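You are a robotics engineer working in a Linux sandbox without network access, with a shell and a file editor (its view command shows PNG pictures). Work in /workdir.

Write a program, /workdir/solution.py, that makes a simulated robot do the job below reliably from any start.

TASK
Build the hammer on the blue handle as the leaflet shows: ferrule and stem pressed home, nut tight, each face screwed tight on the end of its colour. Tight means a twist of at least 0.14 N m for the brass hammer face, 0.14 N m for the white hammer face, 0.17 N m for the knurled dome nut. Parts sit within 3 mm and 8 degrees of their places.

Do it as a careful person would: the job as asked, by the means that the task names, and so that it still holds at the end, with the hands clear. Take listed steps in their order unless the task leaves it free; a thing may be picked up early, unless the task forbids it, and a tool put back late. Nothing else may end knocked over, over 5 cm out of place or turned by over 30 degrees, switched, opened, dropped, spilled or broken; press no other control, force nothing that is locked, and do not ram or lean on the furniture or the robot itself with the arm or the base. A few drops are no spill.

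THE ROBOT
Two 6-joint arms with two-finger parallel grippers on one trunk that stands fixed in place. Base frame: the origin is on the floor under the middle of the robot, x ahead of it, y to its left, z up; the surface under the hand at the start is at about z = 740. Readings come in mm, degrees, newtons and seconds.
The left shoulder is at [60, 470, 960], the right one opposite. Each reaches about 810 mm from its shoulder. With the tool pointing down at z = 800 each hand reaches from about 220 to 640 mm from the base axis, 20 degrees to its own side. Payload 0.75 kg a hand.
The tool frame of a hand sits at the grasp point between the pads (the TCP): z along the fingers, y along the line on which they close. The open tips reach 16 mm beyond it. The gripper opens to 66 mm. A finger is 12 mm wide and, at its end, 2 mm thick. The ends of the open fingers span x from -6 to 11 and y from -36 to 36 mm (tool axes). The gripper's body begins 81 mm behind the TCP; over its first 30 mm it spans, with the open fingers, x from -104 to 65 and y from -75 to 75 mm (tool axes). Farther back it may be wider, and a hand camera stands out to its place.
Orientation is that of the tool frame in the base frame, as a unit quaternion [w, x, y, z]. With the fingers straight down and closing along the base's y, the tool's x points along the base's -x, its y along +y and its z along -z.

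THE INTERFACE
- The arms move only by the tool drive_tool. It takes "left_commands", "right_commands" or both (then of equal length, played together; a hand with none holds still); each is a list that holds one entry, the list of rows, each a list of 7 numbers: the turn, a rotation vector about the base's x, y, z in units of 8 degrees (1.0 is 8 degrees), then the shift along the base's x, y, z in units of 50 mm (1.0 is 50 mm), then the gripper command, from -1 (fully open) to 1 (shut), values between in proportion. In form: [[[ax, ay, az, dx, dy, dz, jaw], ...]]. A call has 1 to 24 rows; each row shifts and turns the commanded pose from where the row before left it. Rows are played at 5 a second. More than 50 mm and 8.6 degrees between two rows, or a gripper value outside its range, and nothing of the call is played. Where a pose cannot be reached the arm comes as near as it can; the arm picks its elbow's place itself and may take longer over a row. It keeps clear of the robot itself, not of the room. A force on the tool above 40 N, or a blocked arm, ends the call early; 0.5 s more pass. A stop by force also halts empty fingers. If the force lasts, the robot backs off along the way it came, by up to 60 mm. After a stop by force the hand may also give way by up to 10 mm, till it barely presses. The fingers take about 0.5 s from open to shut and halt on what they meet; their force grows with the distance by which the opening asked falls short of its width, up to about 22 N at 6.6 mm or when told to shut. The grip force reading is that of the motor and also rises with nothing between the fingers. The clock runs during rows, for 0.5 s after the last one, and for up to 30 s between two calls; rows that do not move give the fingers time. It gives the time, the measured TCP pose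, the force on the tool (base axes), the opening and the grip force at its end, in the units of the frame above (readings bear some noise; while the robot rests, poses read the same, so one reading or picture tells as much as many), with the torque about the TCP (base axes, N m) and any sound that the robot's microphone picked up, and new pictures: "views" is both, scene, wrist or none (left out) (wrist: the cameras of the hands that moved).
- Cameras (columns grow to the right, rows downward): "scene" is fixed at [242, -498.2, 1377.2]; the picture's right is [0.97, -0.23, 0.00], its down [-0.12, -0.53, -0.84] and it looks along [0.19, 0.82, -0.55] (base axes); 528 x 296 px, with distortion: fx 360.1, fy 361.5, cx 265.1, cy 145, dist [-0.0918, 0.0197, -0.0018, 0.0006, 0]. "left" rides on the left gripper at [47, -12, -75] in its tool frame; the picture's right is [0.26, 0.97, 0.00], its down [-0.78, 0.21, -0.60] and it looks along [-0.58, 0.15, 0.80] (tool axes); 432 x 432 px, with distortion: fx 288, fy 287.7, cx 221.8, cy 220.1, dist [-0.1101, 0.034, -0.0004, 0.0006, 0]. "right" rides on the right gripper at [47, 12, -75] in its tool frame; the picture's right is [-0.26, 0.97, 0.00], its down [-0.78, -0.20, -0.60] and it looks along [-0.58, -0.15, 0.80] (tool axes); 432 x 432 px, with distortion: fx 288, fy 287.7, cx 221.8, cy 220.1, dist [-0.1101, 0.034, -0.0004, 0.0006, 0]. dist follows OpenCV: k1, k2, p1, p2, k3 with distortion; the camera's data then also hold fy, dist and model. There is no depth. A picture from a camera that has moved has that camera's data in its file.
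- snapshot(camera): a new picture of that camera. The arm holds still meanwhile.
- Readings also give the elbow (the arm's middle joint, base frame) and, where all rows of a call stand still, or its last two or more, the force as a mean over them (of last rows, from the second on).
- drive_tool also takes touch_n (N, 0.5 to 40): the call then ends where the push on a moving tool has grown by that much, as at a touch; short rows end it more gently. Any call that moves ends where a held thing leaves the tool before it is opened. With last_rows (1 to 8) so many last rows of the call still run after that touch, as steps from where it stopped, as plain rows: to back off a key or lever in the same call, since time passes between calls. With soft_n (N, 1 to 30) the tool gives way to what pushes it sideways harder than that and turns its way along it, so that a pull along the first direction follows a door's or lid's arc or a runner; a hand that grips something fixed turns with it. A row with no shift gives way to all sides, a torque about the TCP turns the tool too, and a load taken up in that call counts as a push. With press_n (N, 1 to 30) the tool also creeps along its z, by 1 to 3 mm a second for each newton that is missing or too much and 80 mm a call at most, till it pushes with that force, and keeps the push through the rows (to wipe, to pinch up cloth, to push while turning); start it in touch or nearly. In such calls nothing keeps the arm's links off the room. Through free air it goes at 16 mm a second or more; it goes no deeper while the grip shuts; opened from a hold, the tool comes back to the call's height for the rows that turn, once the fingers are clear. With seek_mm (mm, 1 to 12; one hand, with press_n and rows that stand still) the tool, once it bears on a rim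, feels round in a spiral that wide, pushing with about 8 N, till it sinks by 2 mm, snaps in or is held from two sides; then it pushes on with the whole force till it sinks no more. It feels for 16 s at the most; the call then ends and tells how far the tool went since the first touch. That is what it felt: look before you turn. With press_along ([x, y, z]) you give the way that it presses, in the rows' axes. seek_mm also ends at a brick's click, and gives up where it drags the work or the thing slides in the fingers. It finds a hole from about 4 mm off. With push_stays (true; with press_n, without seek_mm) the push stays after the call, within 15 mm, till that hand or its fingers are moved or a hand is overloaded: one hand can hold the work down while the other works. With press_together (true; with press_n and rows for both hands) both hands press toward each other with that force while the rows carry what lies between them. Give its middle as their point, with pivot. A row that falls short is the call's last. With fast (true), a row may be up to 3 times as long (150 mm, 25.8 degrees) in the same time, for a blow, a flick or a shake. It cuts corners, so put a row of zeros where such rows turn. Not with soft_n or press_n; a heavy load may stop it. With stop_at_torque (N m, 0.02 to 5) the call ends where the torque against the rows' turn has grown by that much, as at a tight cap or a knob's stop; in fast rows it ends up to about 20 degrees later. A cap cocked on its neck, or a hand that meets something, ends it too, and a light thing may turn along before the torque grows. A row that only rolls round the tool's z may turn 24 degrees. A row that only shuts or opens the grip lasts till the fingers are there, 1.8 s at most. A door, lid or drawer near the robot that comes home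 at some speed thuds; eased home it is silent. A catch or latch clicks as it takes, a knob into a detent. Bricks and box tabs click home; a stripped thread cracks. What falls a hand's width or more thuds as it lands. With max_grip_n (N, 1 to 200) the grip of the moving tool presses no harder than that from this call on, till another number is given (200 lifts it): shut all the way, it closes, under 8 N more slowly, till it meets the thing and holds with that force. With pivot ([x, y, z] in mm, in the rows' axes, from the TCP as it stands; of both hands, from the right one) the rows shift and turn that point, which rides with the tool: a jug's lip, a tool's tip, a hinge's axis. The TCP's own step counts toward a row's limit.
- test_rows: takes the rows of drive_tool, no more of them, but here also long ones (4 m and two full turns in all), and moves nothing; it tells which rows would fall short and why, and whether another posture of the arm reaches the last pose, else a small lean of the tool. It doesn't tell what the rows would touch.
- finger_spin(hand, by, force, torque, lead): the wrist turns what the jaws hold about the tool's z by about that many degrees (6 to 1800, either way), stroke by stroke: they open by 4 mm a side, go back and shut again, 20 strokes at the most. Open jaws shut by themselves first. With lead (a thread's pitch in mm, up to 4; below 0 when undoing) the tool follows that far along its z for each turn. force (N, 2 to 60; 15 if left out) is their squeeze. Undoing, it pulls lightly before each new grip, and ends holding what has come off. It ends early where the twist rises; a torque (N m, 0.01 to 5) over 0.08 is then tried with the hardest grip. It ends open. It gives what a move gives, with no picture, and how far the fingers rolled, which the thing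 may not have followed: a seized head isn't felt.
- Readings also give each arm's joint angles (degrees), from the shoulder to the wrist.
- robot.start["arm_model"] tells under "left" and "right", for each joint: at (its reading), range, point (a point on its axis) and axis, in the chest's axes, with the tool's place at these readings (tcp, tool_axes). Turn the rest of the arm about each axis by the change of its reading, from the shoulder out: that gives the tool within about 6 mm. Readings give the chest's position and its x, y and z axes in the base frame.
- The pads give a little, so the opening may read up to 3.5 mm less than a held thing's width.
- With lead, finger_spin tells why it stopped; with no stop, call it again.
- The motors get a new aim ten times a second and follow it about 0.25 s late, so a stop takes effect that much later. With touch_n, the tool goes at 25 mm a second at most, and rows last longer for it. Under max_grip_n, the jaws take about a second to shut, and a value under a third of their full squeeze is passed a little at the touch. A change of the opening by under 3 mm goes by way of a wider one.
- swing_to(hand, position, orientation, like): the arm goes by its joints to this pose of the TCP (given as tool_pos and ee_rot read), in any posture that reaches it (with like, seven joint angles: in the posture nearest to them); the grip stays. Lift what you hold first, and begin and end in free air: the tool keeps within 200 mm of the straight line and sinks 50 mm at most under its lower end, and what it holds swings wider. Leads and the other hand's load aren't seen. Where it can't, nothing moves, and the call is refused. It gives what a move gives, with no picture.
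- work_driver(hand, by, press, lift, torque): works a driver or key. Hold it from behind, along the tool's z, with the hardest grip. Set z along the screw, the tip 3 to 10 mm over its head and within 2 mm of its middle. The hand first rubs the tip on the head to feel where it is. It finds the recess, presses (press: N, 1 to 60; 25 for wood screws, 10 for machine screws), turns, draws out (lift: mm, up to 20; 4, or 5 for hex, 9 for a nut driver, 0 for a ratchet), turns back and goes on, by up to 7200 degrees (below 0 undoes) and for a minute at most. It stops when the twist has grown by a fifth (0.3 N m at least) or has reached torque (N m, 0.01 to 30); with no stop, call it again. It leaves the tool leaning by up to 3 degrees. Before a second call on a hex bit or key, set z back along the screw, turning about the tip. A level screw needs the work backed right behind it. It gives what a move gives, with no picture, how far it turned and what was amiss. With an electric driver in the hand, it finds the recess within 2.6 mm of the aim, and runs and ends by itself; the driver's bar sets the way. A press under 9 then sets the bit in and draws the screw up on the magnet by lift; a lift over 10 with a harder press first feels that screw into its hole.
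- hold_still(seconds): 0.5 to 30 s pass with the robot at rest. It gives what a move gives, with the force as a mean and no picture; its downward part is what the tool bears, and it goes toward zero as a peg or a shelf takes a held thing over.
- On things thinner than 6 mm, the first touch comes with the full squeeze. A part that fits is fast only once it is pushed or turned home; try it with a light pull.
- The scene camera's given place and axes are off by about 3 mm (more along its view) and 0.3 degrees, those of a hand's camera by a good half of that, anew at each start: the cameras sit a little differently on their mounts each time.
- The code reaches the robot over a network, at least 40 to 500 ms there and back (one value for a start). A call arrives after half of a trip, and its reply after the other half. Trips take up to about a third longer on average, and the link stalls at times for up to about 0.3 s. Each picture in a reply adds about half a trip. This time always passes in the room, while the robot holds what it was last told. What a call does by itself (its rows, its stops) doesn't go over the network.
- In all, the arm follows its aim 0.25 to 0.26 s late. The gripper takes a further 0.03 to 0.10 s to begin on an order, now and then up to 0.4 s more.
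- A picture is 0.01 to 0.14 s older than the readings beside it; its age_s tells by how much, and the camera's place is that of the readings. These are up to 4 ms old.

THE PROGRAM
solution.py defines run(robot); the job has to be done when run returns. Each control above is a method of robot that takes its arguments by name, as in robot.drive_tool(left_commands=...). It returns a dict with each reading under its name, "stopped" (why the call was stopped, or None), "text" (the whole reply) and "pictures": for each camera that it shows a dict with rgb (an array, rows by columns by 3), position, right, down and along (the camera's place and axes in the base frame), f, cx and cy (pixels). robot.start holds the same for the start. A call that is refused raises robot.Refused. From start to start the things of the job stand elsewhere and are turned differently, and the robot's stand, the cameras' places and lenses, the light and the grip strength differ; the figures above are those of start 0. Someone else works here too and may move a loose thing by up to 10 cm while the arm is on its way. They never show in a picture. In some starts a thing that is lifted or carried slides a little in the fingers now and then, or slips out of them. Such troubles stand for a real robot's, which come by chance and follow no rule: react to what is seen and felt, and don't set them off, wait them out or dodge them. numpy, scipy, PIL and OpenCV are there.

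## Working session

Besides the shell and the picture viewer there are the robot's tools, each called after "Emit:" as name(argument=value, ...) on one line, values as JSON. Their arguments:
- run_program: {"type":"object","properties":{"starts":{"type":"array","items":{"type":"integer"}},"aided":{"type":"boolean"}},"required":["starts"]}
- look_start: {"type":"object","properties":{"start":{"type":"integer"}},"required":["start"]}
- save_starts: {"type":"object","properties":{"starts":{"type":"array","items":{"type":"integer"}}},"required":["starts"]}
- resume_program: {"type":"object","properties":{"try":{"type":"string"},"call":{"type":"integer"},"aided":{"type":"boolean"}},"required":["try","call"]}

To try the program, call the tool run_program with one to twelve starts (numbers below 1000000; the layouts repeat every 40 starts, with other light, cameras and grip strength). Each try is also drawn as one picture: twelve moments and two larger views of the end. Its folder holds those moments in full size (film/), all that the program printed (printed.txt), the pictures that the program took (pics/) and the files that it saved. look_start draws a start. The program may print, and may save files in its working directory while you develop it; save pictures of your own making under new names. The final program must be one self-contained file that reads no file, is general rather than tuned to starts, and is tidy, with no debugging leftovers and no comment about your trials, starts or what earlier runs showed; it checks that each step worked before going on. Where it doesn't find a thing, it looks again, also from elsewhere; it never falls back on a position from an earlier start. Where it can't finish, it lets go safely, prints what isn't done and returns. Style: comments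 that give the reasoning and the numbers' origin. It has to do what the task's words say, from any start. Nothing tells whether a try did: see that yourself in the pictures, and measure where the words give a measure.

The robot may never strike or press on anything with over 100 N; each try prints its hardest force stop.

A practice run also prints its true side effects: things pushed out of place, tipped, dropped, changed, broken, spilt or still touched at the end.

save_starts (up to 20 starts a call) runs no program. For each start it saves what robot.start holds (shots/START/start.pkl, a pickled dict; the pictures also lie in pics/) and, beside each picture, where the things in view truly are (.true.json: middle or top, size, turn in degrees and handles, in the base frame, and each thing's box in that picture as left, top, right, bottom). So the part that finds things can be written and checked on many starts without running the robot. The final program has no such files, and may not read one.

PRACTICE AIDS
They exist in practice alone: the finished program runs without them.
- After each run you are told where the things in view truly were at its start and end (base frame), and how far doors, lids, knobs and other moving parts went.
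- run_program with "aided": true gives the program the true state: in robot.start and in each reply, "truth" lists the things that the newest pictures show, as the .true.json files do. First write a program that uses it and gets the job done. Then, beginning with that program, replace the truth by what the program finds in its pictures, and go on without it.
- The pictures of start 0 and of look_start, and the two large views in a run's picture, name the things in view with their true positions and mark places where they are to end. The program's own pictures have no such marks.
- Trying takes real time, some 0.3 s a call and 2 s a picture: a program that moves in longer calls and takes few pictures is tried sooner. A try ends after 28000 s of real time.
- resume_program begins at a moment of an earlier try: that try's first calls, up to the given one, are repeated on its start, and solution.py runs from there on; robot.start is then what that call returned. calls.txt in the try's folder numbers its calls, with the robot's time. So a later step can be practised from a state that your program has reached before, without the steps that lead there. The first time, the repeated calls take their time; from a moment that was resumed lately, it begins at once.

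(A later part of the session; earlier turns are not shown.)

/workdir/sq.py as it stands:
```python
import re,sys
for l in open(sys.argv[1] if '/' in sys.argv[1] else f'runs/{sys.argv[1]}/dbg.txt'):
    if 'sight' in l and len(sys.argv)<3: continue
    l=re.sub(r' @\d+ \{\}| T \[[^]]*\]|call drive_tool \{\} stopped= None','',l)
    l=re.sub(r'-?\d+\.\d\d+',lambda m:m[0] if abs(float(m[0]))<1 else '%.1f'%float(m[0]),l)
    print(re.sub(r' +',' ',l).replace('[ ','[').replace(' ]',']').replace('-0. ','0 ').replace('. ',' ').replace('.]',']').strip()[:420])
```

Emit:
run_program(starts=[0,1,18,25,10,24,36], aided=true)

```text
start 0: the program ran to its end; ended at 534 s after 225 calls; force stops 0; side effects: none; picture: runs/047_start0/film.png
truly, at the start (base frame, mm): copper neck sleeve middle [576.0, 296.0, 771.0], turned -90.0 degrees; black hammer head middle [527.0, 20.0, 775.0], turned 107.0 degrees; hammer ferrule middle [368.0, 256.0, 760.0], turned 151.0 degrees; steel hammer stem middle [400.0, 416.0, 792.0], turned 1.0 degrees; knurled dome nut middle [457.0, 253.0, 763.0], turned -106.0 degrees; brass hammer face middle [370.0, 327.0, 763.0], turned 31.0 degrees; white hammer face middle [455.0, -12.0, 763.0], turned -172.0 degrees; drilled hammer handle middle [485.0, 155.0, 833.0], turned -90.0 degrees; orange tin lid middle [400.0, -148.0, 747.0], turned -90.0 degrees; steel holding block middle [485.0, 155.0, 772.0], turned -90.0 degrees; hammer parts board middle [475.0, 155.0, 761.0], turned -90.0 degrees; orange tin lid middle [490.0, -148.0, 747.0], turned -90.0 degrees; small wax tin middle [400.0, -235.0, 758.0], turned -90.0 degrees; polish bottle middle [400.0, -315.0, 783.0], turned -90.0 degrees; yellow duster middle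 [442.0, 587.0, 761.0], its own corners [[488.0, 479.0, 741.0], [482.0, 558.0, 741.0], [391.0, 676.0, 743.0], [440.0, 496.0, 750.0]], 19% lying open
truly, at the end (base frame, mm): hammer ferrule middle [486.0, 155.0, 901.0], turned 140.0 degrees; brass hammer face middle [370.0, 327.0, 763.0], turned 31.0 degrees; polish bottle middle [490.0, -315.0, 783.0], turned -90.0 degrees; drilled hammer handle middle [486.0, 155.0, 833.0], turned -86.0 degrees; small wax tin middle [490.0, -235.0, 758.0], turned -90.0 degrees; steel holding block middle [485.0, 155.0, 772.0], turned -90.0 degrees; brown polish stand middle [590.0, -256.0, 755.0], turned -90.0 degrees; yellow duster middle [442.0, 587.0, 761.0], its own corners [[488.0, 479.0, 741.0], [482.0, 558.0, 741.0], [391.0, 676.0, 743.0], [440.0, 496.0, 750.0]], 19% lying open; hammer parts board middle [475.0, 155.0, 761.0], turned -90.0 degrees; orange tin lid middle [490.0, -148.0, 747.0], turned -90.0 degrees; orange t-shirt middle [555.0, -594.0, 752.0], its own corners (two of the hem, then the upper outer ends) [[361.0, -591.0, 745.0], [358.0, -604.0, 765.0], [509.0, -676.0, 759.0], [504.0, -514.0, 759.0]], the middle of its top edge [665.0, -608.0, 759.0], 37% lying open; hammer leaflet middle [719.0, 146.0, 875.0], turned -90.0 degrees; pink cloth middle [686.0, 534.0, 764.0], its own corners [[691.0, 641.0, 741.0], [680.0, 548.0, 741.0], [623.0, 496.0, 782.0], [669.0, 601.0, 751.0]], 23% lying open
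Trouble: the stem does not go on
Trouble: the stem does not go on
Trouble: the stem is 0.0 mm from its seat, with no snap
Trouble: the left hand shut to 0 mm on the stem
Trouble: the stem is not seen on the hammer
Not done: stem, sleeve, head, nut, brass face, white face.
calls 226 real 661 cpu 75

start 1: the program ran to its end; ended at 1758 s after 983 calls; force stops 0; side effects: none; picture: runs/047_start1/film.png
truly, at the start (base frame, mm): copper neck sleeve middle [433.0, 133.0, 771.0], turned -164.0 degrees; black hammer head middle [527.0, -80.0, 775.0], turned 101.0 degrees; hammer ferrule middle [539.0, 293.0, 755.0], turned 21.0 degrees; steel hammer stem middle [378.0, 33.0, 806.0], turned 134.0 degrees; knurled dome nut middle [480.0, -188.0, 751.0], turned 31.0 degrees; brass hammer face middle [401.0, -143.0, 763.0], turned -129.0 degrees; white hammer face middle [363.0, -29.0, 763.0], turned 24.0 degrees; drilled hammer handle middle [485.0, 55.0, 833.0], turned -90.0 degrees; orange tin lid middle [400.0, -248.0, 747.0], turned -90.0 degrees; steel holding block middle [485.0, 55.0, 772.0], turned -90.0 degrees; hammer parts board middle [475.0, 55.0, 761.0], turned -90.0 degrees; orange tin lid middle [490.0, -248.0, 747.0], turned -90.0 degrees; small wax tin middle [400.0, -335.0, 758.0], turned -90.0 degrees; small wax tin middle [490.0, -335.0, 758.0], turned -90.0 degrees; polish bottle middle [400.0, -415.0, 783.0], turned -90.0 degrees; polish bottle middle [490.0, -415.0, 783.0], turned -90.0 degrees
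truly, at the end (base frame, mm): copper neck sleeve middle [484.0, 55.0, 928.0], turned 19.0 degrees; black hammer head middle [483.0, 55.0, 958.0], turned -164.0 degrees; hammer ferrule middle [484.0, 55.0, 901.0], turned -132.0 degrees; steel hammer stem middle [484.0, 55.0, 929.0], turned 59.0 degrees; knurled dome nut middle [484.0, 55.0, 980.0], turned 130.0 degrees; brass hammer face middle [483.0, 22.0, 958.0], turned 0.0 degrees; white hammer face middle [483.0, 88.0, 958.0], turned 180.0 degrees; polish bottle middle [490.0, -415.0, 783.0], turned -90.0 degrees; polish bottle middle [400.0, -415.0, 783.0], turned -90.0 degrees; small wax tin middle [490.0, -335.0, 758.0], turned -90.0 degrees; small wax tin middle [400.0, -335.0, 758.0], turned -90.0 degrees; yellow duster middle [443.0, 487.0, 761.0], its own corners [[488.0, 379.0, 741.0], [482.0, 458.0, 741.0], [391.0, 576.0, 743.0], [441.0, 396.0, 750.0]], 19% lying open; orange tin lid middle [490.0, -248.0, 747.0], turned -90.0 degrees; orange tin lid middle [400.0, -248.0, 747.0], turned -90.0 degrees; brown polish stand middle [590.0, -356.0, 755.0], turned -90.0 degrees; pink cloth middle [686.0, 434.0, 764.0], its own corners [[691.0, 541.0, 741.0], [680.0, 447.0, 741.0], [624.0, 396.0, 782.0], [670.0, 500.0, 751.0]], 23% lying open
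The hammer is built.
calls 984 real 2628 cpu 133

start 18: the program ran to its end; ended at 254 s after 87 calls; force stops 0; side effects: none; picture: runs/047_start18/film.png
truly, at the start (base frame, mm): copper neck sleeve middle [517.0, -134.0, 771.0], turned -91.0 degrees; black hammer head middle [477.0, -80.0, 775.0], turned 106.0 degrees; hammer ferrule middle [362.0, 306.0, 748.0], turned -78.0 degrees; steel hammer stem middle [601.0, 63.0, 777.0], turned -112.0 degrees; knurled dome nut middle [310.0, 58.0, 763.0], turned -165.0 degrees; brass hammer face middle [386.0, -28.0, 763.0], turned -9.0 degrees; white hammer face middle [345.0, -155.0, 763.0], turned -4.0 degrees; drilled hammer handle middle [435.0, 55.0, 833.0], turned -90.0 degrees; steel holding block middle [435.0, 55.0, 772.0], turned -90.0 degrees; hammer parts board middle [425.0, 55.0, 761.0], turned -90.0 degrees; orange t-shirt middle [505.0, -694.0, 752.0], its own corners (two of the hem, then the upper outer ends) [[311.0, -691.0, 745.0], [307.0, -704.0, 765.0], [459.0, -776.0, 759.0], [454.0, -614.0, 759.0]], the middle of its top edge [615.0, -708.0, 759.0], 37% lying open; polish bottle middle [350.0, -415.0, 783.0], turned -90.0 degrees; polish bottle middle [440.0, -415.0, 783.0], turned -90.0 degrees; yellow duster middle [393.0, 487.0, 761.0], its own corners [[438.0, 379.0, 741.0], [432.0, 458.0, 741.0], [341.0, 576.0, 743.0], [391.0, 396.0, 750.0]], 19% lying open; hammer leaflet middle [708.0, 74.0, 875.0], turned -90.0 degrees
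truly, at the end (base frame, mm): copper neck sleeve middle [517.0, -134.0, 771.0], turned -91.0 degrees; black hammer head middle [477.0, -80.0, 775.0], turned 106.0 degrees; hammer ferrule middle [435.0, 55.0, 901.0], turned 103.0 degrees; steel hammer stem middle [601.0, 63.0, 777.0], turned -112.0 degrees; knurled dome nut middle [310.0, 58.0, 763.0], turned -165.0 degrees; brass hammer face middle [386.0, -28.0, 763.0], turned -9.0 degrees; white hammer face middle [345.0, -155.0, 763.0], turned -4.0 degrees; drilled hammer handle middle [435.0, 55.0, 833.0], turned -90.0 degrees; steel holding block middle [435.0, 55.0, 772.0], turned -90.0 degrees; hammer parts board middle [425.0, 55.0, 761.0], turned -90.0 degrees; hammer leaflet middle [708.0, 74.0, 875.0], turned -90.0 degrees; polish bottle middle [440.0, -415.0, 783.0], turned -90.0 degrees; polish bottle middle [350.0, -415.0, 783.0], turned -90.0 degrees; small wax tin middle [440.0, -335.0, 758.0], turned -90.0 degrees; brown polish stand middle [540.0, -356.0, 755.0], turned -90.0 degrees; small wax tin middle [350.0, -335.0, 758.0], turned -90.0 degrees
Trouble: neither hand can get at the stem
ValueError: not enough values to unpack (expected 3, got 0)
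calls 88 real 490 cpu 135

start 25: the program ran to its end; ended at 388 s after 177 calls; force stops 0; side effects: none; picture: runs/047_start25/film.png
truly, at the start (base frame, mm): copper neck sleeve middle [441.0, -162.0, 771.0], turned 3.0 degrees; black hammer head middle [527.0, -80.0, 775.0], turned 101.0 degrees; hammer ferrule middle [483.0, 320.0, 746.0], turned 14.0 degrees; steel hammer stem middle [401.0, 43.0, 806.0], turned -4.0 degrees; knurled dome nut middle [313.0, 124.0, 749.0], turned -101.0 degrees; brass hammer face middle [382.0, -70.0, 763.0], turned -112.0 degrees; white hammer face middle [354.0, -19.0, 763.0], turned -84.0 degrees; drilled hammer handle middle [485.0, 55.0, 833.0], turned -90.0 degrees; orange tin lid middle [400.0, -248.0, 747.0], turned -90.0 degrees; steel holding block middle [485.0, 55.0, 772.0], turned -90.0 degrees; orange tin lid middle [490.0, -248.0, 747.0], turned -90.0 degrees; hammer parts board middle [475.0, 55.0, 761.0], turned -90.0 degrees; small wax tin middle [400.0, -335.0, 758.0], turned -90.0 degrees; yellow duster middle [442.0, 487.0, 761.0], its own corners [[488.0, 379.0, 741.0], [482.0, 458.0, 741.0], [391.0, 576.0, 743.0], [441.0, 396.0, 750.0]], 19% lying open; small wax tin middle [490.0, -335.0, 758.0], turned -90.0 degrees; polish bottle middle [400.0, -415.0, 783.0], turned -90.0 degrees
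truly, at the end (base frame, mm): copper neck sleeve middle [441.0, -162.0, 771.0], turned 3.0 degrees; black hammer head middle [527.0, -80.0, 775.0], turned 101.0 degrees; hammer ferrule middle [485.0, 55.0, 901.0], turned -90.0 degrees; steel hammer stem middle [401.0, 43.0, 806.0], turned -4.0 degrees; knurled dome nut middle [313.0, 124.0, 749.0], turned -101.0 degrees; brass hammer face middle [382.0, -70.0, 763.0], turned -112.0 degrees; white hammer face middle [354.0, -19.0, 763.0], turned -84.0 degrees; polish bottle middle [490.0, -415.0, 783.0], turned -90.0 degrees; small wax tin middle [490.0, -335.0, 758.0], turned -90.0 degrees; yellow duster middle [442.0, 487.0, 761.0], its own corners [[488.0, 379.0, 741.0], [482.0, 458.0, 741.0], [391.0, 576.0, 743.0], [441.0, 396.0, 750.0]], 19% lying open; orange tin lid middle [490.0, -248.0, 747.0], turned -90.0 degrees; brown polish stand middle [590.0, -356.0, 755.0], turned -90.0 degrees; orange tin lid middle [400.0, -248.0, 747.0], turned -90.0 degrees; pink cloth middle [686.0, 434.0, 764.0], its own corners [[691.0, 541.0, 741.0], [680.0, 448.0, 741.0], [623.0, 396.0, 782.0], [669.0, 501.0, 751.0]], 23% lying open; drilled hammer handle middle [485.0, 55.0, 833.0], turned -90.0 degrees
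Trouble: the ferrule is 1.0 mm from its seat, with no snap
Trouble: the ferrule is 1.2 mm from its seat, with no snap
Trouble: the ferrule is 1.2 mm from its seat, with no snap
Trouble: the ferrule is 1.9 mm from its seat, with no snap
Trouble: the ferrule is 1.3 mm from its seat, with no snap
Not done: ferrule, stem, sleeve, head, nut, brass face, white face.
calls 178 real 509 cpu 77

start 10: the program ran to its end; ended at 1349 s after 805 calls; force stops 0; side effects: none; picture: runs/047_start10/film.png
truly, at the start (base frame, mm): copper neck sleeve middle [524.0, 283.0, 771.0], turned -104.0 degrees; black hammer head middle [477.0, 20.0, 775.0], turned 111.0 degrees; hammer ferrule middle [313.0, 245.0, 760.0], turned -117.0 degrees; steel hammer stem middle [508.0, 182.0, 806.0], turned 15.0 degrees; knurled dome nut middle [392.0, -20.0, 763.0], turned 148.0 degrees; brass hammer face middle [414.0, 29.0, 763.0], turned 141.0 degrees; white hammer face middle [385.0, -102.0, 755.0], turned -177.0 degrees; drilled hammer handle middle [435.0, 155.0, 833.0], turned -90.0 degrees; orange tin lid middle [350.0, -148.0, 747.0], turned -90.0 degrees; steel holding block middle [435.0, 155.0, 772.0], turned -90.0 degrees; orange tin lid middle [440.0, -148.0, 747.0], turned -90.0 degrees; small wax tin middle [350.0, -235.0, 758.0], turned -90.0 degrees; hammer parts board middle [425.0, 155.0, 761.0], turned -90.0 degrees; small wax tin middle [440.0, -235.0, 758.0], turned -90.0 degrees; polish bottle middle [350.0, -315.0, 783.0], turned -90.0 degrees; polish bottle middle [440.0, -315.0, 783.0], turned -90.0 degrees
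truly, at the end (base frame, mm): copper neck sleeve middle [434.0, 155.0, 928.0], turned -137.0 degrees; black hammer head middle [434.0, 155.0, 958.0], turned 91.0 degrees; hammer ferrule middle [434.0, 155.0, 901.0], turned -130.0 degrees; steel hammer stem middle [434.0, 155.0, 929.0], turned -6.0 degrees; knurled dome nut middle [434.0, 155.0, 980.0], turned 103.0 degrees; brass hammer face middle [433.0, 122.0, 958.0], turned 179.0 degrees; white hammer face middle [435.0, 188.0, 958.0], turned -1.0 degrees; polish bottle middle [440.0, -315.0, 783.0], turned -90.0 degrees; polish bottle middle [350.0, -315.0, 783.0], turned -90.0 degrees; drilled hammer handle middle [434.0, 155.0, 833.0], turned -87.0 degrees; small wax tin middle [440.0, -235.0, 758.0], turned -90.0 degrees; brown polish stand middle [540.0, -256.0, 755.0], turned -90.0 degrees; small wax tin middle [350.0, -235.0, 758.0], turned -90.0 degrees; steel holding block middle [434.0, 155.0, 772.0], turned -90.0 degrees; hammer parts board middle [425.0, 155.0, 761.0], turned -90.0 degrees; yellow duster middle [393.0, 587.0, 761.0], its own corners [[438.0, 479.0, 741.0], [432.0, 558.0, 741.0], [341.0, 676.0, 743.0], [391.0, 496.0, 750.0]], 19% lying open
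The hammer is built.
calls 806 real 2043 cpu 204

start 24: the program ran to its end; ended at 576 s after 267 calls; force stops 0; side effects: none; picture: runs/047_start24/film.png
truly, at the start (base frame, mm): copper neck sleeve middle [220.0, 262.0, 752.0], turned -108.0 degrees; black hammer head middle [427.0, -80.0, 775.0], turned 111.0 degrees; hammer ferrule middle [475.0, 5.0, 760.0], turned -180.0 degrees; steel hammer stem middle [388.0, 232.0, 806.0], turned 111.0 degrees; knurled dome nut middle [300.0, 89.0, 763.0], turned 72.0 degrees; brass hammer face middle [440.0, 174.0, 763.0], turned 172.0 degrees; white hammer face middle [258.0, 12.0, 763.0], turned 140.0 degrees; drilled hammer handle middle [385.0, 55.0, 833.0], turned -90.0 degrees; steel holding block middle [385.0, 55.0, 772.0], turned -90.0 degrees; hammer parts board middle [375.0, 55.0, 761.0], turned -90.0 degrees; orange tin lid middle [390.0, -248.0, 747.0], turned -90.0 degrees; orange tin lid middle [300.0, -248.0, 747.0], turned -90.0 degrees; hammer leaflet middle [628.0, 65.0, 875.0], turned -90.0 degrees; small wax tin middle [390.0, -335.0, 758.0], turned -90.0 degrees; small wax tin middle [300.0, -335.0, 758.0], turned -90.0 degrees; yellow duster middle [343.0, 487.0, 761.0], its own corners [[388.0, 379.0, 741.0], [382.0, 458.0, 741.0], [291.0, 576.0, 743.0], [341.0, 396.0, 750.0]], 19% lying open
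truly, at the end (base frame, mm): black hammer head middle [384.0, 56.0, 958.0], turned 72.0 degrees; knurled dome nut middle [282.0, 73.0, 763.0], turned 53.0 degrees; brass hammer face middle [440.0, 174.0, 763.0], turned 172.0 degrees; white hammer face middle [258.0, 12.0, 763.0], turned 140.0 degrees; polish bottle middle [390.0, -415.0, 783.0], turned -90.0 degrees; brown polish stand middle [490.0, -356.0, 755.0], turned -90.0 degrees; small wax tin middle [390.0, -335.0, 758.0], turned -90.0 degrees; polish bottle middle [300.0, -415.0, 783.0], turned -90.0 degrees; pink cloth middle [586.0, 434.0, 764.0], its own corners [[591.0, 541.0, 741.0], [580.0, 447.0, 741.0], [524.0, 396.0, 782.0], [570.0, 500.0, 751.0]], 23% lying open; orange tin lid middle [390.0, -248.0, 747.0], turned -90.0 degrees; small wax tin middle [300.0, -335.0, 758.0], turned -90.0 degrees; yellow duster middle [343.0, 487.0, 761.0], its own corners [[388.0, 379.0, 741.0], [382.0, 458.0, 741.0], [291.0, 576.0, 743.0], [341.0, 396.0, 750.0]], 19% lying open; orange tin lid middle [300.0, -248.0, 747.0], turned -90.0 degrees; square wooden tray middle [680.0, -355.0, 757.0], turned -90.0 degrees; drilled hammer handle middle [385.0, 55.0, 833.0], turned -91.0 degrees; hammer leaflet middle [628.0, 65.0, 875.0], turned -90.0 degrees
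Trouble: stopped in row 8 (left hand): the held thing left the tool; the commanded pose is now the measured one
Trouble: the left arm finds no free way
Trouble: the left arm finds no free way
Trouble: the left arm finds no free way
Trouble: the left arm finds no free way
Not done: nut, brass face, white face.
calls 268 real 698 cpu 117

start 36: the program ran to its end; ended at 737 s after 291 calls; force stops 0; side effects: none; picture: runs/047_start36/film.png
truly, at the start (base frame, mm): copper neck sleeve middle [344.0, -41.0, 771.0], turned -52.0 degrees; black hammer head middle [477.0, -30.0, 775.0], turned 108.0 degrees; hammer ferrule middle [432.0, 232.0, 760.0], turned 96.0 degrees; steel hammer stem middle [445.0, 329.0, 806.0], turned 164.0 degrees; knurled dome nut middle [287.0, 46.0, 756.0], turned 162.0 degrees; brass hammer face middle [513.0, -157.0, 750.0], turned -98.0 degrees; white hammer face middle [431.0, -189.0, 763.0], turned 113.0 degrees; drilled hammer handle middle [435.0, 105.0, 833.0], turned -90.0 degrees; orange tin lid middle [350.0, -198.0, 747.0], turned -90.0 degrees; steel holding block middle [435.0, 105.0, 772.0], turned -90.0 degrees; orange tin lid middle [428.0, -206.0, 747.0], turned -92.0 degrees; small wax tin middle [350.0, -285.0, 758.0], turned -90.0 degrees; hammer parts board middle [425.0, 105.0, 761.0], turned -90.0 degrees; small wax tin middle [440.0, -285.0, 758.0], turned -90.0 degrees; polish bottle middle [350.0, -365.0, 783.0], turned -90.0 degrees; polish bottle middle [440.0, -365.0, 783.0], turned -90.0 degrees
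truly, at the end (base frame, mm): copper neck sleeve middle [344.0, -41.0, 771.0], turned -52.0 degrees; black hammer head middle [477.0, -30.0, 775.0], turned 103.0 degrees; steel hammer stem middle [333.0, 105.0, 806.0], turned 79.0 degrees; knurled dome nut middle [286.0, 46.0, 756.0], turned 162.0 degrees; brass hammer face middle [513.0, -157.0, 750.0], turned -98.0 degrees; white hammer face middle [431.0, -189.0, 763.0], turned 113.0 degrees; polish bottle middle [440.0, -365.0, 783.0], turned -90.0 degrees; brown polish stand middle [540.0, -306.0, 755.0], turned -90.0 degrees; drilled hammer handle middle [436.0, 104.0, 833.0], turned -96.0 degrees; yellow duster middle [392.0, 537.0, 761.0], its own corners [[438.0, 429.0, 741.0], [432.0, 508.0, 741.0], [341.0, 626.0, 743.0], [391.0, 446.0, 750.0]], 19% lying open; orange tin lid middle [428.0, -206.0, 747.0], turned -92.0 degrees; pink cloth middle [636.0, 484.0, 764.0], its own corners [[641.0, 591.0, 741.0], [630.0, 498.0, 741.0], [573.0, 446.0, 782.0], [619.0, 551.0, 751.0]], 23% lying open; orange tin lid middle [350.0, -198.0, 747.0], turned -90.0 degrees; steel holding block middle [435.0, 104.0, 772.0], turned -90.0 degrees; hammer parts board middle [425.0, 105.0, 761.0], turned -90.0 degrees; hammer leaflet middle [695.0, 99.0, 875.0], turned -90.0 degrees
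Trouble: the stem does not go on
Trouble: the stem does not go on
Trouble: the stem does not go on
Trouble: the stem does not go on
Trouble: the stem does not go on
Not done: stem, sleeve, head, nut, brass face, white face.
calls 292 real 954 cpu 162
```

```bash
cd /workdir; ls; ls runs | tail -20; wc -l src/*.py; cat show.sh
```

```text
build.py
dev
mont.py
pics
runs
shots
show.sh
solution.py
sq.py
src
start0
t.py
v
045_start18
046_start1
046_start10
046_start15
046_start16
046_start24
046_start25
046_start28
046_start29
046_start34
046_start36
046_start39
046_start8
047_start0
047_start1
047_start10
047_start18
047_start24
047_start25
047_start36
   153 src/a_geometry.py
   252 src/b_shapes.py
   228 src/c_vision.py
    84 src/d_linkage.py
   347 src/e_arm.py
    83 src/f_parts.py
    73 src/g_cell.py
   282 src/h_finding.py
   206 src/i_handling.py
   143 src/j_mounting.py
   189 src/k_screwing.py
    53 src/l_job.py
  2093 total
# usage: show.sh RUNPREFIX [first-call] [width]
for r in runs/$1*; do echo "== $r"; python3 sq.py $r/dbg.txt | grep -v '> plan_grasp\|^~\|^File\|^try' | awk -v n=${2:-0} '{if (match($0,/^\[[0-9]+\]/)) k=substr($0,2,RLENGTH-2)+0; if (k>=n) print}' | cut -c1-${3:-170}; done
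```

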